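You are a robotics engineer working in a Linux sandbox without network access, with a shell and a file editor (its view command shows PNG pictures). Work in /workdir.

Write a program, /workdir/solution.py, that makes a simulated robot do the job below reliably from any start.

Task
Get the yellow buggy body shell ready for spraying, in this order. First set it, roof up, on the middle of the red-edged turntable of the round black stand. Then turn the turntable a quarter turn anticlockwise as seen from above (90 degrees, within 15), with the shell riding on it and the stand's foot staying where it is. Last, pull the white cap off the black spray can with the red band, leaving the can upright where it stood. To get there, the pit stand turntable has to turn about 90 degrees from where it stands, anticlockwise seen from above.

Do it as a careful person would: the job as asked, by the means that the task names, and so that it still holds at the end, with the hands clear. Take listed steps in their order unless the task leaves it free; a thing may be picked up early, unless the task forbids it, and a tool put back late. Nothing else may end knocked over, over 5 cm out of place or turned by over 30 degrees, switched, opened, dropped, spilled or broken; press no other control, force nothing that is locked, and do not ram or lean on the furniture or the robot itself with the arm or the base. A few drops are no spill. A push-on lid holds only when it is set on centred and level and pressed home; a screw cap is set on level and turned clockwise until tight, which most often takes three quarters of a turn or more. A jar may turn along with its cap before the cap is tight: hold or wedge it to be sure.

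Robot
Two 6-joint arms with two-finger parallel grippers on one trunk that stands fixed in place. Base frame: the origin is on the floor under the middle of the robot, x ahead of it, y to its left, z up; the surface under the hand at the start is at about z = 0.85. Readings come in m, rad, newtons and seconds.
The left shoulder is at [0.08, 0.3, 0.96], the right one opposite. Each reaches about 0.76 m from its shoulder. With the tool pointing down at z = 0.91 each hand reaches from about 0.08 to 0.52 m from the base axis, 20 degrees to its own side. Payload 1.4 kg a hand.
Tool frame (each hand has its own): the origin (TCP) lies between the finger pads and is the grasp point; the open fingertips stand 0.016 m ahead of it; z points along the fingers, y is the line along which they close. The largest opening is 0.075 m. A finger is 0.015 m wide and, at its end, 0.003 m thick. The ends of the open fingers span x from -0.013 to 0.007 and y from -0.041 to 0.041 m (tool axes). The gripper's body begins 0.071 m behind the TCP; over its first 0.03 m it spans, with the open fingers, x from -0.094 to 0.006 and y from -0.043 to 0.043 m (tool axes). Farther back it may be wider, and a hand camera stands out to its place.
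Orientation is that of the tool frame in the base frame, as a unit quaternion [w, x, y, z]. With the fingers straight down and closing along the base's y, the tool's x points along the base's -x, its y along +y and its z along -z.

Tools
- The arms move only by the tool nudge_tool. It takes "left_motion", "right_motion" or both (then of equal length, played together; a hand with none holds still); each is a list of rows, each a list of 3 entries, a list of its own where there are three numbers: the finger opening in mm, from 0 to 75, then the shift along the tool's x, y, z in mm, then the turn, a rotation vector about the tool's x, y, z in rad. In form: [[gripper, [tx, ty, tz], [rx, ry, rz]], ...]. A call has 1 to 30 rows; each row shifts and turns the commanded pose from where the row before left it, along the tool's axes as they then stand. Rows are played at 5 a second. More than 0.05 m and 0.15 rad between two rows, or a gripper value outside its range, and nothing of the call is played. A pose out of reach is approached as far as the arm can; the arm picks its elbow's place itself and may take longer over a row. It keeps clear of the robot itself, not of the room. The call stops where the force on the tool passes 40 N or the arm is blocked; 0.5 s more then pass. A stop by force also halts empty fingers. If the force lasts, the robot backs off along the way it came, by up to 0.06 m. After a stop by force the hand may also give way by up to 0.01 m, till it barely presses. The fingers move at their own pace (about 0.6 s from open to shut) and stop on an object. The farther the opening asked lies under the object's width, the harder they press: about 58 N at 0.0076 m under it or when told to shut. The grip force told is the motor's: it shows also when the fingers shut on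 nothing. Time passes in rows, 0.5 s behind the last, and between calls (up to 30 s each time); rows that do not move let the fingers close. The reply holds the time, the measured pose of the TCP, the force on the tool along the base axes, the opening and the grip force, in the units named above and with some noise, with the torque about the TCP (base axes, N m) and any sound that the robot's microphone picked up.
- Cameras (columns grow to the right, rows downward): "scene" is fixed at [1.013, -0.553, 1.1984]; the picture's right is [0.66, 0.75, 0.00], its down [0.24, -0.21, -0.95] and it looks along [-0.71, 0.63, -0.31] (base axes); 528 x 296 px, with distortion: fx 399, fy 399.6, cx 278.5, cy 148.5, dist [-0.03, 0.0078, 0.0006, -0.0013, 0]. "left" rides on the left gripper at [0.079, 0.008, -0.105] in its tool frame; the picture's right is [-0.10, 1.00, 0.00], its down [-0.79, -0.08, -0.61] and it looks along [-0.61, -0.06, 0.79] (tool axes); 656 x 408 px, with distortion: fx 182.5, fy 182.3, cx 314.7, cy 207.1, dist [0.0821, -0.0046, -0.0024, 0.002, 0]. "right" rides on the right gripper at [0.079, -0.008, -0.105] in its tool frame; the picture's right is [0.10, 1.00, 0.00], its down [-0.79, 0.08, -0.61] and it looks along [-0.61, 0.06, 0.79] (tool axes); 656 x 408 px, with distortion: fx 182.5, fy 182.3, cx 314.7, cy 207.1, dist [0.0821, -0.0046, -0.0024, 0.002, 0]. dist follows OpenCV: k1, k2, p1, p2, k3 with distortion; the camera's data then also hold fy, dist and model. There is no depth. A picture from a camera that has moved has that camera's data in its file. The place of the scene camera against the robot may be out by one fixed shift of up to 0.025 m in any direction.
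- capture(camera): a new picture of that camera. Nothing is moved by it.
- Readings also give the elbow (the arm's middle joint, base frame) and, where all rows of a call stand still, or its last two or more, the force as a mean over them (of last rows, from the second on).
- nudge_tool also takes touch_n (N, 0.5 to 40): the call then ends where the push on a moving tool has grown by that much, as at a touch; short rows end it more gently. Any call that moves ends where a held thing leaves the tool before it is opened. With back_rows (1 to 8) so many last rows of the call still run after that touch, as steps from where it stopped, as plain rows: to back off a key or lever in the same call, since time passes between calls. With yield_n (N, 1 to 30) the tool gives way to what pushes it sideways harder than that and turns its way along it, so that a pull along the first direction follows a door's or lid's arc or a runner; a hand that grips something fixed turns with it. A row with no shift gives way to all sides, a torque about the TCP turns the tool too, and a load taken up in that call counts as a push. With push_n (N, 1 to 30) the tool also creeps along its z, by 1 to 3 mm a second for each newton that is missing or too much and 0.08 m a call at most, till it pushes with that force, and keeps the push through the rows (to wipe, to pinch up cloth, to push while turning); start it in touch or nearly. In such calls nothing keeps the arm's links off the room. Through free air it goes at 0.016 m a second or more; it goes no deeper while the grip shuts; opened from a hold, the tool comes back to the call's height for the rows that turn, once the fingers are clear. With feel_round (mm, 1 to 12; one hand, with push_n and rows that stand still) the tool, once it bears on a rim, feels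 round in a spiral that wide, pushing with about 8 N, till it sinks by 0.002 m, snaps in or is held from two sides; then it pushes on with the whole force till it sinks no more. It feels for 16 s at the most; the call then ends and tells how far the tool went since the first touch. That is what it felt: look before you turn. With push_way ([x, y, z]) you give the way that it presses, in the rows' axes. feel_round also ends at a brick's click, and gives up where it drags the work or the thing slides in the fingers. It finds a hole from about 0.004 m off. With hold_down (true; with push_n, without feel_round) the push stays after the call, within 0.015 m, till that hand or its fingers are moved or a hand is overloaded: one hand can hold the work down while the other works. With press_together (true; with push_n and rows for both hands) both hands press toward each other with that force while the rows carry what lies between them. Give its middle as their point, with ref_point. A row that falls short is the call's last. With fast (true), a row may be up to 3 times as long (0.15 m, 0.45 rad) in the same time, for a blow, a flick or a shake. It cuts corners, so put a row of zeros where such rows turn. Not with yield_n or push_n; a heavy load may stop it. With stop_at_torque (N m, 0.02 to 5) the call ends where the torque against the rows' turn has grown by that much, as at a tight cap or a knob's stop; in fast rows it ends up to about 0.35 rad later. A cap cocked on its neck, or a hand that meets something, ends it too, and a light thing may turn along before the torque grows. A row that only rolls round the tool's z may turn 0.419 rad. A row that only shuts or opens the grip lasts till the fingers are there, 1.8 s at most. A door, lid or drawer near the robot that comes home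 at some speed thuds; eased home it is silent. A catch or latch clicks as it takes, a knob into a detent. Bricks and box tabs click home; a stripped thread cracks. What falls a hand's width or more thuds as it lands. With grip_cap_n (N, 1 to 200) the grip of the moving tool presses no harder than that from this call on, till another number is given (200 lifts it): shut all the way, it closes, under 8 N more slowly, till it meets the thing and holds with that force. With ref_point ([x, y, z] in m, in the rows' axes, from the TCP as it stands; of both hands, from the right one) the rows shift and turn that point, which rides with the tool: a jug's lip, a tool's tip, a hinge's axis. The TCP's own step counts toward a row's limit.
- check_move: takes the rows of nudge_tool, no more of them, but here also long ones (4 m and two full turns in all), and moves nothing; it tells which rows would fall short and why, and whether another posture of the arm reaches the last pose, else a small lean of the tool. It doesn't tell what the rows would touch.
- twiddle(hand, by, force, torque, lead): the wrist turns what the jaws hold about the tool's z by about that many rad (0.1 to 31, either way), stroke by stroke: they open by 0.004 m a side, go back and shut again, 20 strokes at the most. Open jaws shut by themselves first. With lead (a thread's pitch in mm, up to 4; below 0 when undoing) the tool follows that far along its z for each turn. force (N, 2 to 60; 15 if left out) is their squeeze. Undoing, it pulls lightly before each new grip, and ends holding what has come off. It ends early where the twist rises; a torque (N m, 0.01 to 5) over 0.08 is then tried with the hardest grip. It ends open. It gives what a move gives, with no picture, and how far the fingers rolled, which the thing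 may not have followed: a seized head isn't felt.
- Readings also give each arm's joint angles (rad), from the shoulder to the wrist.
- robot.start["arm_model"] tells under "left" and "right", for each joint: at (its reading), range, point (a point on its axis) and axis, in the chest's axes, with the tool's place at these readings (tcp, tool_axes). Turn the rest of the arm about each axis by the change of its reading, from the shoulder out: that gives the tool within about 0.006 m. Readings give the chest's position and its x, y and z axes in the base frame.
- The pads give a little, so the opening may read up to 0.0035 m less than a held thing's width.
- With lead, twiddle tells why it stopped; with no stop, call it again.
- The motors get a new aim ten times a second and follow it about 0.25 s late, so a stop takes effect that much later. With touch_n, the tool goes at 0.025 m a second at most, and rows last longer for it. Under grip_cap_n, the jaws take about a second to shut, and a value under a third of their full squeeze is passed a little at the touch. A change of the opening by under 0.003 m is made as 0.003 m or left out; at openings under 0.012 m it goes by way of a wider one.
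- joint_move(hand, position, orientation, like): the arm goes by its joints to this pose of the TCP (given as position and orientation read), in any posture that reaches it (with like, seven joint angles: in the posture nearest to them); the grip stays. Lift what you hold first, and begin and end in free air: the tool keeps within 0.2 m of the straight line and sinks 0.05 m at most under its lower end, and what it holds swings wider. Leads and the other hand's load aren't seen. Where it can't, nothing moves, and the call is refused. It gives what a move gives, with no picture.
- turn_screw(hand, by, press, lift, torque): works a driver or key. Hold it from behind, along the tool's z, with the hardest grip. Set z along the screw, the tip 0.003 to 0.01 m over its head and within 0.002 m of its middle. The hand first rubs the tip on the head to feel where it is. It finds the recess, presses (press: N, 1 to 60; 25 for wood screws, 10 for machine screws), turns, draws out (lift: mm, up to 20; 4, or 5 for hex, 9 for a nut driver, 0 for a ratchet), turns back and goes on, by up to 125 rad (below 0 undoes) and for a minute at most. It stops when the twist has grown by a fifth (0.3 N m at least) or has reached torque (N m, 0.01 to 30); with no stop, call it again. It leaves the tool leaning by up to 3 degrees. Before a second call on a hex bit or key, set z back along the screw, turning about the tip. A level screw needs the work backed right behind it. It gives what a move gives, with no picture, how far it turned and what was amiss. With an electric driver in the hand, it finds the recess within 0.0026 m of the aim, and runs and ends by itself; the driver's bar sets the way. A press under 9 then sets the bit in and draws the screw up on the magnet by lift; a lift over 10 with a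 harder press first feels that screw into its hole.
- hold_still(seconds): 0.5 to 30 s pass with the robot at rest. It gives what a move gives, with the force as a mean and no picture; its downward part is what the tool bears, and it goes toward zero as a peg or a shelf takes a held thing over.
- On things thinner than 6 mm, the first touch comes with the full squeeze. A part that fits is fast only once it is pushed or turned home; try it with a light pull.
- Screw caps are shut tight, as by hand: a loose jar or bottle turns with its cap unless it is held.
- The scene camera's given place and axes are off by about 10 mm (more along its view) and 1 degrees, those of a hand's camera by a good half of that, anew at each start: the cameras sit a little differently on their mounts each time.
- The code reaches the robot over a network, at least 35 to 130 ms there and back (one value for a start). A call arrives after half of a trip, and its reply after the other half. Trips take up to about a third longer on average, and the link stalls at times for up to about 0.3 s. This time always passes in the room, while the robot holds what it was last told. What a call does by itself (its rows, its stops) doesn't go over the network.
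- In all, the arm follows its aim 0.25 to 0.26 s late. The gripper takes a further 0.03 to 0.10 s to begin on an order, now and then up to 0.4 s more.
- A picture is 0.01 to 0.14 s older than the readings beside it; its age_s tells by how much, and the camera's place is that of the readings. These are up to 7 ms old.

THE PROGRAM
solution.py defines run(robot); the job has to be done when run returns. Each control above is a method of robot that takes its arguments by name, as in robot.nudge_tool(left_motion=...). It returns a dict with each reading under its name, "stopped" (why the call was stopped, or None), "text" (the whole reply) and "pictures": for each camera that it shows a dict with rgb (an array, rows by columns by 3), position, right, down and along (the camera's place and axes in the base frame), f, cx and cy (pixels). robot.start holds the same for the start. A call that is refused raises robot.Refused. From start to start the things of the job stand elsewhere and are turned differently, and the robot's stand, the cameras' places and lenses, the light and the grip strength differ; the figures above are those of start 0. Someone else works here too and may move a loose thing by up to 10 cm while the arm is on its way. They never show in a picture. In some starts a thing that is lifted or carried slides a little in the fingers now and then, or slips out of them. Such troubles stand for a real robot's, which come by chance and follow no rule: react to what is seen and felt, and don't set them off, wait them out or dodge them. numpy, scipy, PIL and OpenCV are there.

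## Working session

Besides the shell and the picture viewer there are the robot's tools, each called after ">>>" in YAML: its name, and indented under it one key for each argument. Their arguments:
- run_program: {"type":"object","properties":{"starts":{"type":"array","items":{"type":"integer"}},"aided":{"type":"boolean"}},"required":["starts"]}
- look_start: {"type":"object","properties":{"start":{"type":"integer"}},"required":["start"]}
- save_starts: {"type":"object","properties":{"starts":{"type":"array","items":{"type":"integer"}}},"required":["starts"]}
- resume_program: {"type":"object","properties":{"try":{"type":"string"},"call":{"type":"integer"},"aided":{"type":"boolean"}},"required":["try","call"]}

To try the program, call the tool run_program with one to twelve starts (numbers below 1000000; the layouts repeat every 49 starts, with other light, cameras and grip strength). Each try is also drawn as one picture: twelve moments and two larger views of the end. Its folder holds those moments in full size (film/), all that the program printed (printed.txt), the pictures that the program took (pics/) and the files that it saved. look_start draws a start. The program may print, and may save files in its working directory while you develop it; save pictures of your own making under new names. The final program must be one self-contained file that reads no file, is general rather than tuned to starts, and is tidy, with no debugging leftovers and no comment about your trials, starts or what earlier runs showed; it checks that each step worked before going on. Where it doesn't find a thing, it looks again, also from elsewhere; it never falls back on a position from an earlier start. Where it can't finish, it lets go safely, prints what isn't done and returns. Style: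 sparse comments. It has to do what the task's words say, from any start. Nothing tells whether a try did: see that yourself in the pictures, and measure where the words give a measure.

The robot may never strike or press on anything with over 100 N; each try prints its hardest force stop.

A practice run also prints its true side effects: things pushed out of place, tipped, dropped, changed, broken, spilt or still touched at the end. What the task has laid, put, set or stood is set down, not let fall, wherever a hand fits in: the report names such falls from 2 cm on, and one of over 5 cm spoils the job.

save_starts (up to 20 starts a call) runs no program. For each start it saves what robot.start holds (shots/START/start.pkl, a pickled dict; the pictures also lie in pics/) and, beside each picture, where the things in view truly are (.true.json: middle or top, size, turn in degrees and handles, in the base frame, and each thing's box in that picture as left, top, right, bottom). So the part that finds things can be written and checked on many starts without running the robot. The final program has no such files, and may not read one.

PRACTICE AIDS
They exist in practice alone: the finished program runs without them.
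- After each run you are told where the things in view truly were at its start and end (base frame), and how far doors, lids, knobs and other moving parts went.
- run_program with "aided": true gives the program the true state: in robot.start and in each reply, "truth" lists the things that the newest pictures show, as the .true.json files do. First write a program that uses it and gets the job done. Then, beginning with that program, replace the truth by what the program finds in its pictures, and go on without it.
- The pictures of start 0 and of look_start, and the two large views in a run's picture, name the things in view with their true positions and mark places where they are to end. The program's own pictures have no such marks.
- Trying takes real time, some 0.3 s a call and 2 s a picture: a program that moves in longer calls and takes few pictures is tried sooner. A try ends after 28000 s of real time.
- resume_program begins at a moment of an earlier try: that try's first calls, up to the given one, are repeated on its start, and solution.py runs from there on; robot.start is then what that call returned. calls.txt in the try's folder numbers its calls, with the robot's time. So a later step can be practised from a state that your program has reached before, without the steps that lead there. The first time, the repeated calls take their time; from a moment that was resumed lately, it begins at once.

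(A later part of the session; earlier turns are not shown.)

```bash
cd /workdir && cat dev/plan.py
```

```text
OPEN, HOVER, QUARTER = 0.075, 0.04, np.pi / 2
ARM_SPACE = 0.03  # the robot keeps its arms about this much farther apart than they need
ASIDE = [(0.04, 0), (0.04, 0.05), (0.09, 0.02), (0.09, 0.1), (0.03, 0.16), (0.15, 0.08), (0.15, 0.2), (0.22, 0.16)]


def leg(arm, A, B):
    """Poses from A to B: on the straight line if that is within reach, or else joint by joint."""
    path = spaced(A, B, 0.025, 0.1)
    least = min(0, arm.room(A), arm.room(B))
    if min(map(arm.room, path)) < least - 1e-6:
        a, b = arm.joints(A), arm.joints(B)
        path = [shifted(arm.kin.tool(a + (b - a) * u), arm.shift) for u in np.linspace(0, 1, 2 * len(path) + 1)[1:-1]] + [B]
    return path


def route(bench, arm, goal, load=None, space=0.025):
    """The shortest of some ways to the goal that keeps the arm and its load (name, pose in the hand) clear."""
    start, other = arm.pose(), arm.other.balls(arm.other.pose(), arm.other.opening())
    length = lambda A, B: np.dot(apart(A, B), [1, 0.08])
    random = np.random.default_rng(0)

    def gap(T):
        balls = arm.balls(T, arm.opening())
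        if load:
            balls = np.vstack([balls, outline(load[0], T @ load[1])])
        return min(bench.gap(balls, **({load[0]: None} if load else {})), ball_gap(balls, other) - ARM_SPACE)

    def clearance(A, B):
        worst = 0
        for T in leg(arm, A, B):
            wanted = min(space, *(g + 0.25 * length(T, E) for E, g in ends))
            worst = min(worst, gap(T) - wanted, T[2, 3] + 0.02 - min(start[2, 3], goal[2, 3]))
            if worst <= best:
                break
        return worst

    def stops(E, spread):
        inward = -rotz(arm.outward(E[:3, 3]))[:, 0]
        poses = [backed(E, 0.08)] + [shifted(E, up * UP + back * inward) for up, back in ASIDE]
        if spread:
            poses += [shifted(arm.kin.tool(q), arm.shift) for q in random.normal(arm.joints(E), spread, (120, 7))]
        poses = [T for T in poses if arm.room(T) > 0.02 and T[2, 3] >= E[2, 3] - 0.005]
        return [(0, E)] + [(clearance(E, T), T) for T in poses]

    ends = [(start, gap(start) - 0.003), (goal, max(gap(goal), 0) - 0.003)]
    best, path = -0.012, None
    for spread in (0, 0.25, 0.45):
        ways = product(stops(start, spread), stops(goal, spread))
        for (a, A), (b, B) in sorted(ways, key=lambda v: length(start, v[0][1]) + length(v[0][1], v[1][1]) + length(v[1][1], goal)):
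            worst = min(a, b, clearance(A, B)) if min(a, b) > best else best
            if worst > best:
                best, path = worst, leg(arm, start, A) + leg(arm, A, B) + leg(arm, B, goal)
            if best >= 0:
                break
        if best > -0.005:
            break
    if path is None:
        raise Failed(f"the {arm.side} arm finds no free way")
    return path


def vantages(bench, arm, names, heading=None, tilt=0.7, busy=()):
    """Poses from which the hand's camera has the whole of these things in view, best first; busy are balls to keep clear of."""
    P = np.vstack([apply(bench.things[name], OUTLINES[name]) for name in names])
    centre, hidden = (P.max(0) + P.min(0)) / 2, cv2.dilate(arm.hidden(OPEN), np.ones((21, 21)))
    outward, mat = arm.outward(centre), CELLS[::10, ::10][bench.bare[::10, ::10]]
    other = np.vstack([arm.other.balls(arm.other.pose(), OPEN), *busy])
    found = []
    for side, lean, dip in product(np.radians(range(-60, 61, 20)), (0.3, 0.5, 0.7, 0.9, 1.1), (0.2, 0.3, 0.4, 0.5)):
        T = aim(np.zeros(3), lean, outward + side)
        for far in (0.2, 0.225, 0.25, 0.28, 0.32, 0.37, 0.43):
            V = shifted(T, centre - far * aim(centre, lean + dip, outward + side)[:3, 2] - apply(T, arm.mount[:3, 3]))
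            px = arm.lens.project(P, V @ arm.mount)
            if not arm.lens.inside(px, 16).all() or sample(hidden, px).mean() > 0.03 or arm.room(V) < 0.1:
                continue
            balls, eye = arm.balls(V, OPEN), apply(V, arm.mount[:3, 3])
            lines = np.vstack([strung([*eye, 0], [*p, 0], 0.03) for p in P[::5]])
            if min(bench.gap(balls), ball_gap(balls, other) - ARM_SPACE) > 0.035 and eye[2] > TABLE + 0.11:
                blocked = bench.things_gap(lines, **dict.fromkeys(names)) < 0.005
                off = abs(side if heading is None else wrap(outward + side - heading))
                near = mat[np.linalg.norm(mat - eye, axis=1) < min(2.8 * (eye[2] - TABLE), 0.36)]
                area = arm.lens.inside(arm.lens.project(near, V @ arm.mount)).sum() * (10 * CELL) ** 2
                from_behind = max(-unit((eye - centre)[:2]) @ bench.things["shell"][:2, 0], 0) ** 4 if "shell" in names else 0
                found.append((far + 0.06 * off + 0.05 * abs(lean - tilt) + 0.15 * blocked + 6 * max(0.02 - area, 0) + 0.08 * from_behind, V))
                break
    return [V for _, V in sorted(found, key=lambda t: t[0])]


# The shut fingers where they cross the turntable's edge: distance ahead of the TCP and half thickness.
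BLADE = np.array([[0.0125, 0.0015], [0.01, 0.002], [0.007, 0.0025], [0.004, 0.003], [0.001, 0.004], [-0.005, 0.006]])
PUSH_Z = TABLE + 0.046


def pushing(P, corner, way, tilt, heading, slack=0.0):
    """Pose of the shut hand that touches the turntable P by a corner, so as to turn it this way round."""
    long_side = corner[0] * corner[1] * way < 0
    a = np.arctan2(corner[1], corner[0]) + yaw(P) - way * np.radians(np.arange(0, 45, 0.5))
    ahead = rotz(heading)[:, 0]
    tcp = P[:3, 3] * [1, 1, 0] + UP * PUSH_Z - BLADE[0, 0] * ahead
    tcp = tcp + ((0.058 if long_side else 0.0605) + slack) * np.column_stack([np.cos(a), np.sin(a), 0 * a])
    free = (from_plate(apply(inv(P), tcp[:, None] + BLADE[:, :1] * ahead)) - BLADE[:, 1]).min(1) >= min(slack, 0.007) - 0.0005
    return aim(tcp[free.argmax()], tilt, heading) if free.any() else None


def plan_push(bench, arm, P, S, angle, short_side=8.0, least=-0.003):
    """Cost and poses of the best push that turns the turntable P, with the shell S on it, by this angle."""
    way, riding = np.sign(angle), inv(P) @ S
    stages = [P @ frame(rotz(a)) for a in np.linspace(0, angle, int(abs(angle) / 0.27) + 2)]
    headings = arm.outward(P[:3, 3]) + np.radians(np.arange(-75, 76, 15))
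    swerve = abs(headings[:, None] - headings)
    swerve = np.where(swerve < 0.3, 0.3 * swerve, np.inf)
    best = (np.inf, None)
    for corner, tilt in product(product([-PLATE[0], PLATE[0]], [-PLATE[1], PLATE[1]]), (0.75, 0.9, 1.05)):
        handicap = 0 if corner[0] * corner[1] * way < 0 else short_side
        if from_shell(apply(inv(riding), [[*corner, PAD_Z]]))[0] < least + 0.005 or handicap >= best[0]:
            continue

        def price(T, Q, reach=0.02):
            if T is None or arm.room(T) < reach:
                return np.inf
            balls = arm.balls(T, 0)
            gap = bench.gap(balls, stand=None, foot=Q, shell=None)
            graze = (from_shell(apply(inv(Q @ riding), balls[:, :3])) - balls[:, 3]).min()
            return np.exp(2 - min(gap, graze) / 0.004) + 0.1 / (1 + 10 * arm.room(T)) if gap > 0.002 and graze > least else np.inf

        entry = [pushing(P, corner, way, tilt, h, 0.01) for h in headings]
        total = np.array([price(T, P) + (0 if T is None else price(raised(T, HOVER), P, 0)) for T in entry])
        total += handicap + 40 * max(tilt - 0.85, 0) ** 2
        paths = [[T] for T in entry]
        for k, Q in enumerate(stages):
            turning = total + (swerve if k else np.where(swerve == 0, 0, np.inf))
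            total, before = turning.min(1), turning.argmin(1)
            poses = [pushing(Q, corner, way, tilt, h) if t < best[0] else None for h, t in zip(headings, total)]
            total = total + [price(T, Q) for T in poses]
            paths = [paths[i] + [T] for i, T in zip(before, poses)]
        leave = [pushing(Q, corner, way, tilt, h, 0.01) if t < best[0] else None for h, t in zip(headings, total)]
        total = total + [price(T, Q) + (0 if T is None else price(raised(T, HOVER), Q, 0)) for T in leave]
        if total.min() < best[0]:
            best = (total.min(), paths[total.argmin()] + [leave[total.argmin()]])
    return best


GRIP_PLACE, BALANCE = -0.012, 0.007
HOLD_TILTS = (0.15, 0.25, 0.35, 0.45, 0.55, 0.65, 0.75, 0.85, 0.92, 0.98, 1.04, 1.09, 1.15, 1.2)


def shell_hold(tilt, heading, roll=0.0):
    return frame(rot([roll, 0, 0]), [GRIP_PLACE, 0, 0.0425 + 0.012 * abs(roll)]) @ aim(np.zeros(3), tilt, heading)


def margin(bench, arm, path, **changes):
    """The less of the open hand's clearance and of its reach to spare, along these poses."""
    room = min(map(arm.room, path))
    return room if room < 0 else min(0.1 * room, *(bench.gap(arm.balls(T, OPEN), **changes) for T in path))


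def descent(G, height=HOVER):
    return [raised(G, height), raised(G, height / 2), G]


def shell_holds(bench, arm, S, skew=0.0, roll=0.0, steepest=1.2):
    """The holds by the cabin that the hand can take on the shell where it lies."""
    holds = [shell_hold(tilt, end + skew, roll) for tilt in HOLD_TILTS if tilt <= steepest for end in (0, np.pi)]
    return [H for H in holds if margin(bench, arm, descent(S @ H), shell=None if skew or roll else S) > 0.004]


def sweep(S, P, angle):
    """Where the shell S passes while the turntable P turns by this angle, and a little more."""
    turns = np.linspace(-0.1 * np.sign(angle), angle + 0.12 * np.sign(angle), 24)
    return np.vstack([outline("shell", P @ frame(rotz(a)) @ inv(P) @ S) for a in turns])


def resting_places(bench, arm, P, angle):
    """Poses for the shell on the turntable P from which it can be turned by this angle, each with a cost.

    The hollow shell stands on its rim and is heavy at the tail, so it has to lie across the pad and a little forward.
    """
    places = []
    for a in np.radians(np.add.outer([0, 180], np.arange(40, 141, 10)).ravel()):
        S = P @ lying([0, 0, a], PAD_Z) @ frame(p=[BALANCE, 0, 0])
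        gap = bench.things_gap(sweep(S, P, angle), shell=None, stand=None)
        if gap > 0.008:
            slant = 10 * max(abs(np.cos(a)) - 0.3, 0) ** 2
            places.append((slant + np.exp(3 - gap / 0.004) + plan_push(bench, arm, P, S, angle, np.inf, 0.002)[0], S))
    return [(cost, S) for cost, S in places if np.isfinite(cost)]


def plan_carry(bench, arm, S, places):
    """The hold on the shell and its pose on the turntable, or None if no one hold serves for both places."""
    best = (np.inf, None)
    for H, (cost, D) in product(shell_holds(bench, arm, S), places):
        cost += 3 * (tilt_of(H) - 0.7) ** 2 + 0.2 * abs(wrap(yaw(D) - yaw(S)))
        if cost < best[0]:
            path = [arm.reaching(T, most) for T, most in zip(descent(D @ H), (0.15, 0.12, 0.09))]
            spare, pitch = margin(bench, arm, path, shell=D), np.mean([tilt_of(T) - tilt_of(H) for T in path])
            cost += 0.15 / min(arm.room(S @ H), arm.room(path[2])) + 100 * pitch + np.exp(2 - spare / 0.003) if spare > 0.004 else np.inf
            best = min(best, (cost, (H, D)), key=lambda t: t[0])
    return best[1]


def plan_drag(bench, arm, S, places):
    """Hand poses that pinch the shell, askew if need be, and slide it over bare mat to where it can be carried from."""
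    depth, pivot = bench.free_depth("shell"), frame(p=[GRIP_PLACE, 0, 0])
    is_free = lambda path: all(depth(apply(T, OUTLINES["shell"])).min() > 0.004 for T in path)
    slant = lambda M: abs(np.sin(yaw(M) - arm.outward(M[:3, 3])))
    ends = [lying([S[0, 3] + dx, S[1, 3] + dy, yaw(S) + np.radians(turn)], TABLE)
            for dx, dy, turn in product(np.arange(-0.14, 0.03, 0.02), np.arange(-0.06, 0.07, 0.02), range(-90, 91, 15))]
    ends = [M for M in ends if slant(M) < 0.72 and is_free([M])]
    ends.sort(key=lambda M: across(M, S) + 0.01 * apart(M, S)[1] + 0.1 * slant(M) + 2 * max(across(M, frame(p=arm.kin.base)) - 0.55, 0))
    served = {}
    for skew, roll in sorted(product(np.radians(range(-40, 41, 10)), (0, -0.15, 0.15, -0.3, 0.3)), key=lambda g: g[0] ** 2 + 12 * g[1] ** 2):
        A = S @ pivot @ frame(rotz(skew)) @ inv(pivot)
        holds = [inv(A) @ S @ H for H in shell_holds(bench, arm, S, skew, roll, 0.92) if arm.room(S @ H) > 0.08]
        if not holds or not is_free(spaced(S, A, 0.01, 0.1)):
            continue
        for k, M in enumerate(ends[:150]):
            via = frame(A[:3, :3], M[:3, 3])
            path = spaced(A, via, 0.015, 0.15) + spaced(via, M, 0.015, 0.15)
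            if served.get(k, True) and is_free(path):
                spare = lambda H: margin(bench, arm, descent(M @ H) + [T @ H for T in path], shell=None)
                H = max(holds, key=spare)
                if spare(H) > 0.004:
                    served[k] = plan_carry(bench, arm, M, places)
                    if served[k]:
                        return [T @ H for T in (A, via, M)]
    return None


def plan_shell(bench, right, left):
    """A plan to carry the shell to the turntable and None, or None and one to slide it first; None if there is neither."""
    S, P = bench.things["shell"], bench.things["stand"]
    for pusher in (right, left):
        places = resting_places(bench, pusher, P, QUARTER)
        carry = plan_carry(bench, right, S, places)
        drag = plan_drag(bench, right, S, places) if places and not carry and S[2, 3] == TABLE else None
        if carry or drag:
            return carry, drag
    return None


def turning_room(bench, right, left, D, angle):
    """Balls that fill the room needed to turn the turntable, with the shell at D, by this angle."""
    P = bench.things["stand"]
    for arm in (right, left):
        path = plan_push(bench, arm, P, D, angle)[1]
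        if path:
            return np.vstack([sweep(D, P, angle)] + [arm.balls(T, 0) for T in path])
    return None


BODY_HOLD, CAP_HOLD, STANDOFF = 0.112, 0.181, 0.08


def approach(G):
    return [backed(G, STANDOFF), backed(G, STANDOFF / 2), G]


def can_holds(bench, arm, C, *others):
    """Nearly level holds on the can's body that also serve at its other places, each with its margin."""
    found = []
    for a in np.radians(range(-80, 31, 8)):
        for tilt in (1.55, 1.47, 1.39):
            H = backed(aim(UP * BODY_HOLD, tilt, arm.outward(C[:3, 3]) + a), 0.003)
            spare = min(margin(bench, arm, approach(T @ H) + [raised(T @ H, 0.02)], can=None) for T in (C, *others))
            if spare > 0.008:
                found.append((min(spare, 0.05 * (tilt - 1.2)), H))
                break
    return found


def plan_uncap(bench, left, right, C, home, steepest=1.5):
    """Holds on the can at C, on its body for the left hand and on its cap for the right; or None."""
    if right.room(aim(C[:3, 3] + UP * CAP_HOLD, steepest, right.outward(C[:3, 3]))) < 0.1:
        return None
    bodies = [(m, G, left.balls(C @ G, OPEN)) for m, G in can_holds(bench, left, C, home)]
    best = (np.inf, None)
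    for tilt, a in product(np.arange(0.9, steepest + 0.01, 0.1), np.radians(range(-30, 61, 10))):
        H = aim(UP * CAP_HOLD, tilt, right.outward(C[:3, 3]) + a)
        path = approach(C @ H) + [raised(C @ H, 0.04)]
        spare = margin(bench, right, path, can=None)
        if spare > 0.006:
            balls = np.vstack([right.balls(T, OPEN) for T in path[1:3]])
            for m, G, holder in bodies:
                gap = ball_gap(balls, holder)
                cost = 4 * max(tilt - 1, 0) ** 2 + sum(np.exp(1 - g / 0.008) for g in (gap, spare, m))
                best = min(best, (cost if gap > 0.004 else np.inf, (G, H)), key=lambda t: t[0])
    return best[1]


def can_shifts(bench, C):
    """Places near the can, nearest first, that it can be moved to over bare mat."""
    depth = bench.free_depth("can")
    steps = np.arange(-0.135, 0.136, 0.015)
    for d in sorted(product(steps, steps, [0]), key=np.linalg.norm)[1:]:
        M = shifted(C, d)
        path = spaced(C, M, 0.01, 1)
        if all(depth(T[None, :3, 3])[0] > CAN_RADIUS + 0.004 for T in path) and bench.things_gap(outline("can", M), can=None) > 0.03:
            yield M


CAP_DOWN_TILT = 0.95


def plan_cap_place(bench, arm, height, busy):
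    """The hand's pose that sets the cap, held at this height over its rim, on the nearest roomy patch of mat."""
    spots = CELLS[::8, ::8].reshape(-1, 3)
    free, front = bench.free_depth(), MAT_X[bench.bare.any(1)].min(initial=1)
    depth = free(spots)
    cost = np.linalg.norm((spots - arm.pose()[:3, 3])[:, :2], axis=1) - 6 * np.minimum(depth, 0.075)
    for i in np.argsort(cost):
        if depth[i] > CAN_RADIUS + 0.012:
            for a in (0, -0.35, 0.35, -0.7, 0.7):
                T = aim(spots[i] + UP * height, CAP_DOWN_TILT, arm.outward(spots[i]) + a)
                behind = T[:3, 3] - np.outer(np.arange(0.04, 0.17, 0.02), unit(T[:3, 2] * [1, 1, 0]))
                on_mat = behind[behind[:, 0] > front + 0.03]
                if (free(on_mat) > 0.02).all() and min(map(arm.room, descent(T, 0.07))) > 0.1:
                    balls = np.vstack([arm.balls(U, OPEN) for U in descent(T, 0.07)] + [outline("cap", frame(p=spots[i]))])
                    if min(bench.things_gap(balls), ball_gap(balls, busy) - ARM_SPACE) > 0.03:
                        return T
    raise Failed("no free place for the cap")
```

```bash
cd /workdir && cat dev/kin.py dev/cam.py dev/weave.py dev/edges.py dev/hand.py dev/body.py
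```

```text
import numpy as np
from scipy.spatial.transform import Rotation

UP = np.array([0.0, 0.0, 1.0])
STIFFNESS = np.array([80, 80, np.inf, 80, 10, 10, 10])


def unit(v):
    v = np.asarray(v, float)
    return v / np.linalg.norm(v)


def rot(v):
    return Rotation.from_rotvec(v).as_matrix()


def rotvec(R):
    return Rotation.from_matrix(R).as_rotvec()


def rotz(a):
    c, s = np.cos(a), np.sin(a)
    return np.array([[c, -s, 0], [s, c, 0], [0, 0, 1.0]])


def wrap(a):
    return (a + np.pi) % (2 * np.pi) - np.pi


def frame(R=None, p=None):
    T = np.eye(4)
    if R is not None:
        T[:3, :3] = R
    if p is not None:
        T[:3, 3] = p
    return T


def inv(T):
    return frame(T[:3, :3].T, -T[:3, :3].T @ T[:3, 3])


def apply(T, P):
    return np.asarray(P) @ T[:3, :3].T + T[:3, 3]


def shifted(T, v):
    return frame(T[:3, :3], T[:3, 3] + np.asarray(v))


def yaw(T):
    return np.arctan2(T[1, 0], T[0, 0])


def across(A, B):
    return np.hypot(*(A[:2, 3] - B[:2, 3]))


class Kinematics:
    """Closed-form model of one arm, taken from the robot's own description of it."""

    def __init__(self, model, chest):
        self.at = np.array(model["at"])
        self.range = np.array(model["range"])
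        P = apply(chest, model["point"])
        A = np.array(model["axis"]) @ chest[:3, :3].T
        tcp = apply(chest, model["tcp"])
        axes = chest[:3, :3] @ np.array(model["tool_axes"]).T
        self.base = np.array([P[0, 0], P[0, 1], P[1, 2]])
        side = unit(A[1])
        ahead = np.cross(side, UP)
        self.azimuth = np.arctan2(ahead[1], ahead[0])
        wrist = P[6] + A[6] * np.dot(P[5] - P[6], A[6])
        self.lead = np.dot(P[1] - self.base, ahead)
        links = [P[3] - P[1], P[4] - P[3], wrist - P[4]]
        self.length = np.array([np.hypot(v @ ahead, v[2]) for v in links])
        self.offset = (tcp - wrist) @ axes
        self.sign = np.array([np.sign(A[0, 2]), 1, 0, 1, 1, np.sign(A[5] @ ahead), np.sign(A[6] @ axes[:, 2])])
        pitch = [np.arctan2(v @ ahead, v[2]) for v in links]
        self.bend = wrap(self._split(axes, self.azimuth)[0] - pitch[2])
        _, swing, roll = self._split(axes, self.azimuth)
        self.zero = np.array([self.azimuth, pitch[0], 0, pitch[1] - pitch[0], wrap(pitch[2] - pitch[1]), swing, roll])

    @staticmethod
    def _split(R, azimuth):
        M = rotz(-azimuth) @ R
        pitch = np.arctan2(M[0, 2], M[2, 2]) % (2 * np.pi)
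        swing = np.arcsin(np.clip(M[1, 2], -1, 1))
        return pitch, swing, np.arctan2(M[1, 0], M[1, 1])

    def solve(self, T, offsets=0.0):
        """Joint angles for a tool pose and the least distance (rad) of their readings from a limit; below 0 if out of reach."""
        w = T[:3, 3] - T[:3, :3] @ self.offset - self.base
        azimuth = np.arctan2(w[1], w[0])
        pitch, swing, roll = self._split(T[:3, :3], azimuth)
        pitch -= self.bend
        a, b, c = self.length
        r = np.hypot(w[0], w[1]) - self.lead - c * np.sin(pitch)
        h = w[2] - c * np.cos(pitch)
        cos_elbow = (r * r + h * h - a * a - b * b) / (2 * a * b)
        elbow = np.arccos(np.clip(cos_elbow, -1, 1))
        upper = np.arctan2(r, h) - np.arctan2(b * np.sin(elbow), a + b * np.cos(elbow))
        angles = np.array([azimuth, upper, 0, elbow, pitch - upper - elbow, swing, roll])
        q = self.at + self.sign * wrap(angles - self.zero)
        room = np.delete(np.minimum(q - offsets - self.range[:, 0], self.range[:, 1] - q + offsets), 2).min()
        return q, min(room, 5 * (np.hypot(w[0], w[1]) - 0.16), elbow - 0.25 if cos_elbow < 1 else 0.75 - cos_elbow)

    def links(self, q):
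        """Places of shoulder, elbow, wrist pitch joint and wrist centre, and the joints' plain angles."""
        g = self.zero + self.sign * (np.asarray(q) - self.at)
        ahead, pitch = rotz(g[0])[:, 0], np.cumsum(g[[1, 3, 4]])[:, None]
        steps = self.length[:, None] * (ahead * np.sin(pitch) + UP * np.cos(pitch))
        return np.cumsum([self.base + ahead * self.lead, *steps], axis=0), g

    def tool(self, q):
        places, g = self.links(q)
        R = rotz(g[0]) @ rot([0, g[[1, 3, 4]].sum() + self.bend, 0]) @ rot([-g[5], 0, 0]) @ rotz(g[6])
        return frame(R, places[-1] + R @ self.offset)

    def turned(self, T, angles):
        """The pose that the tool comes to from T when the joints turn by these angles."""
        q = self.solve(T)[0]
        return self.tool(q + angles) @ inv(self.tool(q)) @ T

    def bearing(self, T, force):
        """The pose to command so that the soft joints rest at T and exert this force there."""
        q = self.solve(T)[0]
        lever = np.array([self.tool(q + e * 1e-5)[:3, 3] - self.tool(q)[:3, 3] for e in np.eye(7)]) / 1e-5
        return self.turned(T, lever @ force / STIFFNESS)
class View:
    """One picture with its lens; pose maps camera axes (right, down, along) into the base frame."""

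    def __init__(self, pic):
        self.rgb = np.ascontiguousarray(pic["rgb"])
        self.gray = np.log(self.rgb.astype(np.float32).mean(2) + 8)
        self.f = np.array([pic["f"], pic.get("fy", pic["f"])])
        self.c = np.array([pic["cx"], pic["cy"]])
        self.dist = np.array(pic.get("dist", np.zeros(5)), float)
        R = Rotation.from_matrix(np.column_stack([pic["right"], pic["down"], pic["along"]])).as_matrix()
        self.pose = frame(R, pic["position"])
        self.size = np.array(self.rgb.shape[1::-1])
        corners = np.array([[0, 0], [0, 1], [1, 0], [1, 1]]) * self.size
        self.limit = 1.1 * (self.normal(corners) ** 2).sum(-1).max()

    def _distort(self, x, y):
        k1, k2, p1, p2, k3 = self.dist
        r2 = x * x + y * y
        g = 1 + r2 * (k1 + r2 * (k2 + r2 * k3))
        return x * g + 2 * p1 * x * y + p2 * (r2 + 2 * x * x), y * g + p1 * (r2 + 2 * y * y) + 2 * p2 * x * y

    def normal(self, px):
        goal = (np.asarray(px, float) - self.c) / self.f
        n = goal.copy()
        for _ in range(25):
            n += 0.7 * (goal - np.stack(self._distort(n[..., 0], n[..., 1]), -1))
        return n

    def project(self, P, pose=None):
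        """Pixels of points; those behind or far beside the camera land outside the picture."""
        C = apply(inv(self.pose if pose is None else pose), P)
        z = np.maximum(C[..., 2], 1e-4)
        x, y = C[..., 0] / z, C[..., 1] / z
        shrink = np.sqrt(np.minimum(1, self.limit / (x * x + y * y + 1e-12)))
        return np.stack(self._distort(x * shrink, y * shrink), -1) * self.f + self.c

    def rays(self, px, pose=None):
        n = self.normal(px)
        return np.concatenate([n, np.ones_like(n[..., :1])], -1) @ (self.pose if pose is None else pose)[:3, :3].T

    def on_plane(self, px, z, pose=None):
        o = (self.pose if pose is None else pose)[:3, 3]
        d = self.rays(px, pose)
        return o + d * ((z - o[2]) / np.minimum(d[..., 2:], -1e-3))

    def inside(self, px, margin=2):
        return ((px >= margin) & (px <= self.size - 1 - margin)).all(-1)


def sample(image, px, border=0):
    px = np.asarray(px, np.float32)
    flat = px.reshape(-1, 2)
    pad = 256 - len(flat) % 256
    grid = np.concatenate([flat, np.zeros((pad, 2), np.float32)]).reshape(-1, 256, 2)
    out = cv2.remap(image, grid, None, cv2.INTER_LINEAR, borderMode=cv2.BORDER_CONSTANT, borderValue=border)
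    return out.reshape((-1,) + image.shape[2:])[:len(flat)].reshape(px.shape[:-1] + image.shape[2:])
TABLE = 0.85
CELL = 0.002
WEAVE = np.array([[80.4, -27.3], [27.3, 80.4]])


def weave(view, pose, P, seen, blur):
    """On a level grid of points: the two waves of the mat's check, and how surely they are there."""
    px = view.project(P, pose)
    seen = (seen & view.inside(px)).astype(np.float32)
    smooth = lambda a, s: cv2.GaussianBlur(a.astype(np.float32), (0, 0), s / CELL)
    flat = sample(view.gray, px)
    detail = (flat - smooth(flat * seen, 0.005) / (smooth(seen, 0.005) + 1e-6)) * seen
    energy = np.sqrt(smooth(detail ** 2, blur)) + 0.02
    phases = [2 * np.pi * P[..., :2] @ k for k in WEAVE]
    Z = [(smooth(detail * np.cos(a), blur) - 1j * smooth(detail * np.sin(a), blur)) / energy for a in phases]
    return Z, np.clip((np.minimum(abs(Z[0]), abs(Z[1])) - 0.15) / 0.15, 0, 1) * seen


def grid(x, y, z=TABLE):
    X, Y = np.meshgrid(x, y, indexing="ij")
    return np.dstack([X, Y, np.full_like(X, z)])


MAT_X, MAT_Y = np.arange(0.2, 0.9, CELL), np.arange(-0.75, 0.65, CELL)
CELLS = grid(MAT_X, MAT_Y)


def on_map(P):
    """Column and row of points in a map of the cells."""
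    return (P[..., 1::-1] - [MAT_Y[0], MAT_X[0]]) / CELL


def weave_terms(view, pose, reach, blur, lag):
    """Phase drift of the mat's check between pairs of places, as seen from this pose."""
    half = min(reach * (pose[2, 3] - TABLE), 0.36)
    g = np.arange(-half, half, CELL)
    P = grid(pose[0, 3] + g, pose[1, 3] + g)
    Z, trust = weave(view, pose, P, np.hypot(g[:, None], g) < half, blur)
    every = (slice(None, None, 3),) * 2
    d, trust = (P - pose[:3, 3])[every], trust[every]
    slide = np.stack([np.cross(e, d) for e in np.eye(3)] + [np.broadcast_to(UP, d.shape)], -2)
    slide = slide[..., :2] - slide[..., 2:] * (d[..., :2] / d[..., 2:])[..., None, :]
    n = max(1, round(lag / CELL / 3))
    rows = []
    for k, z in zip(WEAVE, Z):
        z, J = z[every], slide @ k
        for a, b in ((np.s_[n:, :], np.s_[:-n, :]), (np.s_[:, n:], np.s_[:, :-n])):
            w = trust[a] * trust[b]
            m = w > 0
            rows.append(np.column_stack([(J[a] - J[b])[m], np.angle(z[a] * z[b].conj())[m] / (2 * np.pi), w[m]]))
    return np.concatenate(rows), trust.sum() * (3 * CELL) ** 2


def level(view, pose):
    """The camera's true tilt, heading and height, from the check of the mat; and the area that told it."""
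    pose, done = pose.copy(), np.zeros(4)
    prior = np.diag(1 / np.array([0.06, 0.06, 0.06, 0.012]) ** 2)
    for reach, blur, lag in [(1.6, 0.006, 0.006)] * 2 + [(2.2, 0.007, 0.012)] * 2 + [(2.8, 0.009, 0.03)] * 2 + [(2.8, 0.009, 0.06)] * 2:
        rows, area = weave_terms(view, pose, reach, blur, lag)
        J, drift, w = rows[:, :4], rows[:, 4], rows[:, 5]
        spread = 0.012 * np.sqrt(lag / 0.001)
        step = np.zeros(4)
        for _ in range(4):
            k = w / (1 + ((drift - J @ step) / (2 * spread)) ** 2) / spread ** 2 / 30
            step = np.linalg.solve((J.T * k) @ J + prior, (J.T * k) @ drift - prior @ done)
        done += step
        pose = frame(rot(step[:3]) @ pose[:3, :3], pose[:3, 3] + UP * step[3])
    return pose, area
def nudge(T, x):
    return frame(rot(x[3:6]) @ T[:3, :3], T[:3, 3] + x[:3])


def slopes(image, px, normal, span, soft):
    t = np.arange(-span - 2, span + 2.01, 0.5)
    tangent = normal[:, ::-1] * [1, -1]
    line = px[:, None] + normal[:, None] * t[:, None]
    profile = sum(sample(image, line + s * tangent[:, None]) for s in (-1, 0, 1)) / 3
    return t[3:-3], -gaussian_filter1d(profile, 2 * soft, axis=1, order=1)[:, 3:-3] * 5 * soft


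def crests(t, drop, span):
    i = 1 + np.argmax((drop * (1 - 0.4 * (t / span) ** 2))[:, 1:-1], axis=1)
    a, b, c = (drop[np.arange(len(drop)), i + k] for k in (-1, 0, 1))
    return t[i] + 0.25 * np.clip((a - c) / np.minimum(a - 2 * b + c, -1e-9), -1, 1), b


def find_edges(image, px, normal, span, soft=0.8):
    """Along each outward normal: offset (px) and height of the clearest drop of the image."""
    return crests(*slopes(image, px, normal, span, soft), span)


def find_line(image, px, normal, span):
    """The same for one straight edge of any colours through all the points."""
    t, drop = slopes(image, px, normal, span, 0.8)
    return crests(t, np.tile(abs(np.median(drop, axis=0)).mean(-1), (len(px), 1)), span)


def fit_step(pixels, x, goal, normal, weight, sigma, scale):
    """Robust Gauss-Newton: the parameters, near 0 by sigma, that bring pixels(x) onto the edges at goal."""
    across = lambda x: ((pixels(x) - goal) * normal).sum(1)
    r = across(x)
    J = np.column_stack([(across(x + e * 1e-5) - r) / 1e-5 for e in np.eye(len(x))])
    prior = np.diag(1 / np.asarray(sigma) ** 2)
    step = np.zeros(len(x))
    for _ in range(6):
        w = weight / (1 + ((r + J @ step) / scale) ** 2) ** 2 / scale ** 2
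        step = -np.linalg.solve((J.T * w) @ J + prior, (J.T * w) @ r + prior @ x)
    return x + step, r + J @ step
FINGER = np.array([[6.5, 1.7, 16.0], [5.1, 7.7, -11.0], [6.1, 22.9, -50.6], [7.6, 22.2, -57.2],
                   [0.5, 1.0, 17.3], [-7.3, 0.0, 12.6], [-38.9, 1.6, -23.0]]) / 1000
FINGER_EDGES = [(0, 1, 5, 1), (1, 2, 14, 1), (2, 3, 3, 1), (4, 5, 3, -1), (5, 6, 12, -1)]
FINGER_ROOT = np.array([[8, 0, -70], [8, 25, -70], [-70, 0, -62], [-70, 25, -66]]) / 1000


def box(x, y, z):
    return np.array([[a, b, c] for a in x for b in y for c in z], float)


def hand_parts(opening):
    """Convex pieces of a gripper, in its tool frame."""
    finger = np.vstack([FINGER, FINGER_ROOT]) + [0, opening / 2, 0]
    rail = box((-0.094, 0.008), (-0.055, 0.055), (-0.059, -0.1))
    motor = box((-0.08, -0.008), (-0.036, 0.036), (-0.1, -0.17))
    return [finger, finger * [1, -1, 1], rail, motor]


def paint(view, parts, pose, mask=None, zoom=1):
    if mask is None:
        mask = np.zeros(view.size[::-1] * zoom, np.uint8)
    for P in parts:
        px = (view.project(P, pose) + 0.5) * zoom - 0.5
        cv2.fillConvexPoly(mask, cv2.convexHull(np.round(px * 8).astype(np.int32)), 1, shift=3)
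    return mask


def finger_outline(view, opening, mount):
    P, D = [], []
    for s in (1, -1):
        for a, b, n, way in FINGER_EDGES:
            d = FINGER[b] - FINGER[a]
            P.append((FINGER[a] + d * (np.arange(n)[:, None] + 0.5) / n + [0, opening / 2, 0]) * [1, s, 1])
            D.append(np.tile(d * [s, 1, s] * way, (n, 1)))
    P, D = np.vstack(P), np.vstack(D)
    px = view.project(P, mount)
    along = view.project(P + 0.01 * D, mount) - px
    return P, px, along[:, ::-1] * [1, -1] / np.linalg.norm(along, axis=1, keepdims=True)


def fit_mount(shots, mount):
    """Where the camera really sits on the hand, from the outline of the open fingers in its pictures."""
    dark = [-np.log(cv2.GaussianBlur(v.rgb.astype(np.float32).mean(2), (0, 0), 0.5) + 12) for v, _ in shots]
    g = np.arange(-0.02, 0.0201, 0.002)
    shifts = np.stack(np.meshgrid(g, g, g), -1).reshape(-1, 3)
    score = 0
    for (view, opening), image in zip(shots, dark):
        P, _, n = finger_outline(view, opening, mount)
        px = view.project(P - shifts[:, None], mount)
        score += np.clip(sample(image, px - 2.5 * n) - sample(image, px + 2.5 * n), -0.3, 0.6).mean(1)
    x = np.r_[shifts[score.argmax()], 0, 0, 0]
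    for span in (5, 4, 3, 3):
        found = []
        for (view, opening), image in zip(shots, dark):
            P, px, n = finger_outline(view, opening, nudge(mount, x))
            d, height = find_edges(image, px, n, span, 1.0)
            found.append((P, px + n * d[:, None], n, np.clip(height / 0.5, 0, 1)))
        P, goal, n, w = (np.concatenate(a) for a in zip(*found))
        x, r = fit_step(lambda x: view.project(P, nudge(mount, x)), x, goal, n, w, [0.006] * 3 + [0.006] * 3, 1.0)
    return nudge(mount, x), np.mean((abs(r) < 1) & (w > 0.3))
def strung(a, b, gap):
    a, b = np.array(a, float), np.array(b, float)
    return a + (b - a) * np.linspace(0, 1, int(np.ceil(np.linalg.norm((b - a)[:3]) / gap)) + 1)[:, None]


def beads(*corners, gap=6):
    """Balls (x, y, z, radius, given in mm) along a line through these corners."""
    return np.vstack([strung(a, b, gap) for a, b in zip(corners, corners[1:])]) / 1000


FINGER_BALLS = np.vstack([
    beads((-6, 1, 12, 1), (0, 1, 16, 1), (5, 1, 15, 1), (3, 4, -11, 4), gap=4),
    beads((3, 4, -11, 4), (0, 16, -50, 7)), beads((0, 3, -11, 3), (2, 4, -52, 4), gap=10),
    beads((-6, 1, 12, 1), (-37, 3, -23, 3), gap=4), beads((-37, 3, -23, 3), (-58, 4, -42, 4), (-88, 5, -53, 5)),
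    beads((-14, 5, -14, 5), (-26, 10, -48, 11), gap=10)])
BODY_BALLS = np.vstack([beads((-2, y, -69, 10), (-84, y, -69, 10), gap=14) for y in (-38, -13, 13, 38)]
                       + [beads((-44, 0, -95, 31), (-44, 0, -175, 31), gap=20), beads((-82, -12, -88, 14), (-82, 12, -88, 14), gap=12),
                          beads((-15, 0, -124, 6), (80, 0, -117, 9), gap=12), beads((84, -8, -112, 15), (84, 8, -112, 15), gap=16)])


def moved(T, balls):
    return np.column_stack([apply(T, balls[:, :3]), balls[:, 3]])


def hand_balls(T, opening):
    finger = FINGER_BALLS + [0, opening / 2, 0, 0]
    return moved(T, np.vstack([finger, finger * [1, -1, 1, 1], BODY_BALLS]))


def arm_balls(joints):
    _, elbow, pitch, wrist = joints
    motor = wrist + 0.065 * unit(wrist - pitch)
    u = np.linspace(0, 1, 7)[:, None]
    return np.column_stack([np.vstack([elbow + (pitch - elbow) * u, pitch + (motor - pitch) * u]), np.full(14, 0.04)])
```

```bash
cd /workdir && sed -n 294,304p dev/job.py && cat dev/dry.py dev/dry.sh dev/base.py dev/sub.py dev/lg.sh dev/sv.py dev/t100.py
```

```text
            if arm.opening() < 0.025 or share < 0.35:
                raise Failed("the shell is not seen in the hand")
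            if counts[:, 0].sum() < max(10, 0.4 * counts[:, 1].sum()):
                raise Failed("the stand is no longer where it was seen")
            # Seen from the side, the place along the shell is surer than that across it.
            miss = (F - S - Q + P)[:3, 3] @ D[:3, :3]
            miss *= abs(miss) > [0.004, 0.012, np.inf]
            if not miss.any():
                break
            held = held @ frame(p=miss)
            self.loads["right"] = ("shell", held, home)
"""Dry run of the whole job with perfect sight: finds plans and routes that fail. usage: dry.py SEED MOVE STARTS"""
exec(open('dev/base.py').read())
import traceback
LOG=[]
def say(*a): LOG.append(' '.join(map(str,a)))
def st(*a): pass
dbg_spot=dbg_watch=dbg_offset=dbg_push=dbg_can=lambda *a:None
def dbg_dump(job): pass
exec(open('dev/job.py').read().replace("print('TROUBLE', trouble)","pass"))
class Rob(Fake):
    class Refused(Exception): pass
class S_:
    levelled=True
    def __init__(s,arm): s.pose=arm.pose()@arm.mount; s.view=arm.lens
    def cover(s,*a): pass
    def project(s,P): return s.view.project(P,s.pose)
    def shows(s,px,m=3): return s.view.inside(px,m)
track_shell=lambda sight,S,**k:(S,1.)
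fit_stand=lambda sight,T,**k:(T,np.array([[20,20],[15,15]]))
track_can=lambda sight,C,capped=True:C
CUR={}
def put(arm,T):
    x,y,z,w=Rotation.from_matrix(T[:3,:3]).as_quat(); arm.latest[arm.side+'_orientation']=[w,x,y,z]; arm.latest[arm.side+'_position']=T[:3,3].copy()
def send(self,commands,step=.02,turn=.08,rest=0,**o):
    job=CUR['job']; poses=[self.command]
    for T in commands: poses+=spaced(poses[-1],T,max(step,.012),turn)
    who=[f.name for f in traceback.extract_stack() if f.filename=='<string>' and f.name in Job.__dict__][-2:]
    for T in poses[1:]:
        put(self,T); room=self.kin.solve(T)[1]
        if room<CUR['room'][0]: CUR['room']=(round(room,3),self.side,who,[f.lineno for f in traceback.extract_stack() if f.filename=='<string>' and f.name in Job.__dict__][-1],T[:3,3].round(3),round(np.degrees(tilt_of(T))))
        if 'travel' in who or 'survey' in who:
            b=self.balls(self.pose(),self.opening()); load=job.loads.get(self.side)
            g=min(CUR['B'].changed(**job.things).gap(b,**({load[0]:None} if load else {})),ball_gap(b,self.other.balls(self.other.pose(),self.other.opening())))
            if g<CUR['gap'][0]: CUR['gap']=(round(g,3),self.side,who)
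    self.command=poses[-1]; CUR['t']+=.2*(len(poses)+rest)+.5; self.latest['stopped']=None; self.latest['text']=''
    w=self.grip/1000
    if w==0:
        if 'pinch_shell' in who: w=.044
        elif 'take' in who: w=.064
        elif self.opening()<.07: w=self.opening()
    self.latest[self.side+'_opening']=w
Arm.send=send
def look(self,arm,calibrate=False): CUR['looks']+=1; rebare(self); return S_(arm)
def rebare(job):
    B=CUR['B']; b=job.bench; b.left_end=B.left_end
    if CUR['looks']<=2 or True:
        t=B.changed(**job.things); t.eyes={**B.eyes,**b.eyes}; m=CUR['mat'].copy()
        for n in t.things:
            if n!='cap' and n not in [l[0] for l in job.loads.values()]: m&=~t.footprint(n,.006,True)
        b.bare|=m
Job.look=look
def spot(self,sight,name):
    T=self.things.get(name,CUR['B'].things[name])
    if not sight.shows(sight.project(apply(T,OUTLINES[name]))).mean()>.8: return False
    self.things[name]=T; self.bench.eyes[name]=sight.pose[:3,3]; return True
Job.spot=spot
Bench.note=lambda *a,**k:None
def pop_cap(self):
    self.cap_off=True; self.right.send([raised(self.right.command,.02)])
Job.pop_cap=pop_cap
def layout(i,seed,move):
    rng=np.random.default_rng(seed*1000+i); B,_,_=world(i); s=B.things['stand'][:3,3]
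    X,Y=CELLS[...,0]-s[0],CELLS[...,1]-s[1]; rect=lambda x0,x1,y0,y1:(X>x0)&(X<x1)&(Y>y0)&(Y<y1)
    mat=rect(-.175,.3,-.65,.39)&~rect(.135,1,-.5,-.27)&~rect(.09,.16,-.04,.15)&~rect(.13,1,.17,1)&~rect(.18,1,-.14,-.085)
    moved=''
    for name in ([] if move=='-' else [rng.choice(move.split(','))]):
        for _ in range(200):
            a=rng.uniform(0,2*np.pi); d=rng.uniform(.03,.1)*np.array([np.cos(a),np.sin(a),0]); T=shifted(B.things[name],d)@frame(rotz(rng.normal(0,.2)))
            if name=='can': T=frame(p=T[:3,3])
            o=outline(name,T); o2=np.vstack([o,*[o+[*e,0,0] for e in .01*SIDES]])
            if sample(mat.astype(np.uint8),on_map(o2[:,:3])).all() and B.things_gap(o,**{name:None})>.02: B.things[name]=T; moved=f'{name}{(d[:2]*100).round()}'; break
    return B,mat,rng,moved
def dry(i,seed,move):
    B,mat,rng,moved=layout(i,seed,move); del LOG[:]
    job=Job(Rob(i)); CUR.update(job=job,B=B,mat=mat,room=(9,),gap=(9,),t=0,looks=0); job.left.latest['time_s']=0
    for A in (job.left,job.right):
        A.dbg=(0,0); A.offsets=np.zeros(7); A.shift=np.zeros(3); T0=A.pose(); A.offsets=rng.normal(0,1,7)*READING_SPREAD[:7]; A.shift=np.array([*(T0-A.pose())[:2,3],rng.normal(-.001,.002)])
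    t=time.time(); res='ok'
    try:
        for step in (job.survey,job.set_shell,job.turn_plate,job.pull_cap,job.restore_can,job.review):
            job.attempt(step,2)
        job.park(job.left); job.park(job.right)
    except Failed as e: res=f'FAILED {step.__name__}: {e} @'+'/'.join(f.name for f in traceback.extract_tb(e.__traceback__)[3:])
    notes=[l[:60] for l in LOG if l.startswith(('TROUBLE','SHIFT','plan None'))]
    print(i,moved,res,f'{CUR["t"]:.0f}s cpu {time.time()-t:.0f}',*(['room',CUR['room']] if CUR['room'][0]<.0 else []),*(['gap',CUR['gap']] if CUR['gap'][0]<.003 else []),notes or '',flush=True)
    return job
if __name__=='__main__':
    for i in ([int(a) for a in sys.argv[3:]]): dry(i,int(sys.argv[1]),sys.argv[2])
#!/bin/bash
cd /workdir; export OMP_NUM_THREADS=1
python3 dev/dry.py $1 $2 $(seq 0 2 48) > /tmp/dry_a.txt 2>&1 & python3 dev/dry.py $1 $2 $(seq 1 2 47) > /tmp/dry_b.txt 2>&1; wait
cat /tmp/dry_a.txt /tmp/dry_b.txt | sort -n | sed 's/np.float64//g' > /tmp/dry_$1_$2.txt; grep -E "FAILED|room|gap|TROUBLE|Error|line" /tmp/dry_$1_$2.txt | cut -c1-330; echo "$(grep -c ' ok ' /tmp/dry_$1_$2.txt) ok"
import re,sys,pickle,json,glob,os,time
import numpy as np, cv2
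from copy import copy
from functools import partial, cached_property
from itertools import product
from scipy.spatial.distance import cdist
from scipy.ndimage import gaussian_filter1d, binary_fill_holes
from scipy.spatial import cKDTree
sys.path.insert(0,'/workdir')
from mont import mont
for _f in ["kin","cam","weave","edges","hand","body","things","arm","bench","plan"]: exec(open(f'/workdir/dev/{_f}.py').read())
np.set_printoptions(precision=4,suppress=True,linewidth=200)
def start(i): return pickle.load(open(f'/workdir/shots/{i}/start.pkl','rb'))
def things(i):
    T={}
    for c in ['scene','left','right']:
        for t in json.load(open(f'/workdir/shots/{i}/pics/000_{c}.true.json'))['things']: T.setdefault(t['name'],t)
    return T
def loadpic(f):
    d=json.load(open(f[:-4]+'.json')); d['rgb']=cv2.imread(f)[...,::-1].copy(); return d
def top(v,c,half=0.15,res=0.0005,z=0.85,pose=None):
    g=np.arange(-half,half,res); Y,X=np.meshgrid(c[1]-g,c[0]-g)
    return sample(v.rgb,v.project(np.dstack([X,Y,0*X+z]),pose))[...,::-1].copy()
def pose_of(r, side):
    w, x, y, z = r[side + "_orientation"]
    return frame(Rotation.from_quat([x, y, z, w]).as_matrix(), r[side + "_position"])
def nominal(side):
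    s=1 if side=='left' else -1
    return frame(Rotation.from_matrix(np.array([[-0.098*s,-0.7872,-0.6088],[0.9952,-0.0775*s,-0.0605*s],[0,-0.6118,0.791]])).as_matrix(),[0.079,0.008*s,-0.105])
def things(i):
    T={}
    for c in ['scene','left','right']:
        for t in json.load(open(f'/workdir/shots/{i}/pics/000_{c}.true.json'))['things']: T.setdefault(t['name'],t)
    T.setdefault('pit stand',{'centre':T['pit stand top']['top']})
    return T
def overlay(v,sets,size=(520,400),pad=24,gamma=0.7,focus=None):
    q=np.vstack(sets) if focus is None else focus; q=q[v.inside(q,-30)]; c=(q.max(0)+q.min(0))/2; s=min(np.array(size)/(np.ptp(q,axis=0)+pad)); h=np.array(size)/2
    im=cv2.warpAffine((255*(v.rgb[...,::-1]/255.)**gamma).astype(np.uint8),np.array([[s,0,h[0]-s*c[0]],[0,s,h[1]-s*c[1]]]),size,flags=cv2.INTER_CUBIC)
    for k,px in enumerate(sets):
        for u in (px-c)*s+h: cv2.circle(im,tuple(int(round(a)) for a in u),1,[(0,255,0),(255,255,0),(255,0,255),(0,255,255),(255,0,0)][k%5],-1)
    return im[::-1,::-1].copy()
class Fake:
    def __init__(s,i): s.start=start(i)
def world(i):
    r=Fake(i); latest=dict(r.start); L=Arm(r,'left',latest); R=Arm(r,'right',latest); L.other,R.other=R,L
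    for A in (L,R): A.offsets=np.zeros(7); A.shift=np.zeros(3); A.clues=[]
    t=things(i); B=Bench(); st=t['pit stand']['centre']
    B.things['stand']=lying([*st[:2],0],TABLE); B.things['can']=lying([*t['red spray paint can']['centre'][:2],0],TABLE)
    B.things['shell']=lying([*t['buggy body shell']['centre'][:2],np.radians(t['buggy body shell']['yaw']-90)],TABLE); B.left_end=st[1]+.39
    X,Y=CELLS[...,0]-st[0],CELLS[...,1]-st[1]
    rect=lambda x0,x1,y0,y1:(X>x0)&(X<x1)&(Y>y0)&(Y<y1)
    B.bare=rect(-.175,.3,-.65,.39)&~rect(.135,1,-.5,-.27)&~rect(.09,.16,-.04,.15)&~rect(.13,1,.17,1)&~rect(.18,1,-.14,-.085)
    for n in B.things: B.eyes[n]=B.things[n][:3,3]+[-.18,0,.2]; B.bare&=~B.footprint(n,.006,True)
    for A in (L,R): A.latest[A.side+'_position']=[.33,A.kin.base[1],1.11]
    return B,L,R
def sights(run):
    d=glob.glob(f'/workdir/runs/{run}*')[0]; Z=pickle.load(open(d+'/sights.pkl','rb'))
    fs=[f for f in sorted(glob.glob(d+'/pics/*.png')) if 'scene' not in f and not os.path.basename(f).startswith('000')]
    class L:
        def __len__(s): return len(Z)
        def __getitem__(s,k):
            z=Z[k]; v=View(loadpic(fs[k])); si=Sight(v,z['pose'],cv2.dilate(paint(v,hand_parts(z['opening']),z['mount']),np.ones((7,7))),z['levelled']); si.z=z; return si
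    return L()
def whole(si,sets=(),gamma=0.75):
    im=(255*(si.view.rgb[...,::-1]/255.)**gamma).astype(np.uint8).copy()
    for k,px in enumerate(sets):
        for u in px: cv2.circle(im,tuple(int(round(a)) for a in u),1,[(0,255,0),(255,255,0),(255,0,255),(0,255,255),(255,0,0)][k%5],-1)
    return im[::-1,::-1].copy()
def true_pose(si,name):
    t=si.z['truth']
    if name=='shell': t=t['buggy body shell']; return lying([*t['centre'][:2],np.radians(t['yaw']-90)],t['centre'][2]-.022)
    if name=='can': t=t['red spray paint can']; return lying([*t['centre'][:2],0],t['centre'][2]-.089)
    t=t['pit stand turntable']; return lying([*t['centre'][:2],np.radians(t['now'])],TABLE)
def replay(run,i,upto=None):
    B,L,R=world(i); B.bare[:]=False; B.left_end=.3; Z=sights(run)
    for k in range(upto or len(Z)):
        si=Z[k]; B.note(si,keep=si.z['side']=='right')
    return B,L,R
def barepic(B,extra=()):
    im=np.dstack([B.bare*120]*3).astype(np.uint8)
    for n,T in B.things.items(): im[...,2][B.footprint(n,0)]=255
    for P in extra:
        for p in P: cv2.circle(im,(int((p[1]-MAT_Y[0])/CELL),int((p[0]-MAT_X[0])/CELL)),1,(0,255,0),-1)
    return im[::-1,::-1].copy()
def restore(run,tag):
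    d=glob.glob(f'/workdir/runs/{run}*')[0]; z=pickle.load(open(f'{d}/dump_{tag}.pkl','rb')); B,L,R=world(int(d.split('start')[1])%49)
    B.__dict__.update(z['bench']); L.latest.update(z['latest'])
    for A in (L,R): A.__dict__.update(z[A.side])
    return B,L,R,z
def load_item(o):
    run,k,f,z=o; v=View(loadpic(f)); si=Sight(v,z['pose'],cv2.dilate(paint(v,hand_parts(z['opening']),z['mount']),np.ones((7,7))),z['levelled']); si.z=z; return si
def sub(p,*pairs):
    s=open(p).read()
    for a,b in pairs:
        assert s.count(a)==1,(p,a,s.count(a)); s=s.replace(a,b)
    open(p,'w').write(s)
#!/bin/bash
# short view of logs
for d in /workdir/runs/$1*; do echo "== $(basename $d)"; grep -E "${2:-TROUBLE|watch|^plan|OFFSET|REST|SHIFT|dragged|^pull|Trace|Error}" $d/log.txt | cut -c1-${3:-170}; done
exec(open('dev/base.py').read())
run,name=sys.argv[1:3]; Z=sights(run); ks=[int(a) for a in sys.argv[3:]]; ims=[]
for k in ks:
    si=Z[k]
    try: sets=[si.project(apply(true_pose(si,n),OUTLINES[n])) for n in name.split(',') if n!='-']
    except KeyError: sets=[]
    ims.append(whole(si,sets))
mont(ims,2 if len(ks)<7 else 3,labels=ks,w=780 if len(ks)<7 else 560)
exec(open('/workdir/dev/base.py').read())
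part=int(sys.argv[1]); A=pickle.load(open('/workdir/dev/set.pkl','rb')); seen=set(); rows=[]; c=0
for n,o in enumerate(A):
    z=o[3]; t=z['truth']['buggy body shell']; sh=np.array(t['centre'])
    if t['tilt']>2 or min(abs(sh[2]-.924),abs(sh[2]-.872))>.002 or z['opening']<0.07 or np.linalg.norm(sh-z['pose'][:3,3])>0.5: continue
    key=(o[0].split('start')[1],tuple((z['pose'][:3,3]/0.08).round()),round(t['yaw']/30))
    if key in seen: continue
    si=load_item(o); S=true_pose(si,'shell')
    if si.shows(si.project(apply(S,OUTLINES['shell'])),8).mean()<0.95: continue
    seen.add(key); c+=1
    if c%2!=part: continue
    up=sh[2]>.9; t0=time.time(); (a,T),(b,W)=find_shell(si,TABLE+PAD_Z*up),find_shell(si,TABLE+PAD_Z*(1-up))
    rows.append((n,up,np.degrees(np.arctan2(*apply(inv(S),si.pose[:3,3])[1::-1])),np.linalg.norm(sh-z['pose'][:3,3]),a,b,np.nan if T is None else across(T,S)*1000,np.nan if T is None else np.degrees(wrap(yaw(T)-yaw(S))),time.time()-t0))
np.save(f'/workdir/dev/sh{part}.npy',np.array(rows))
```

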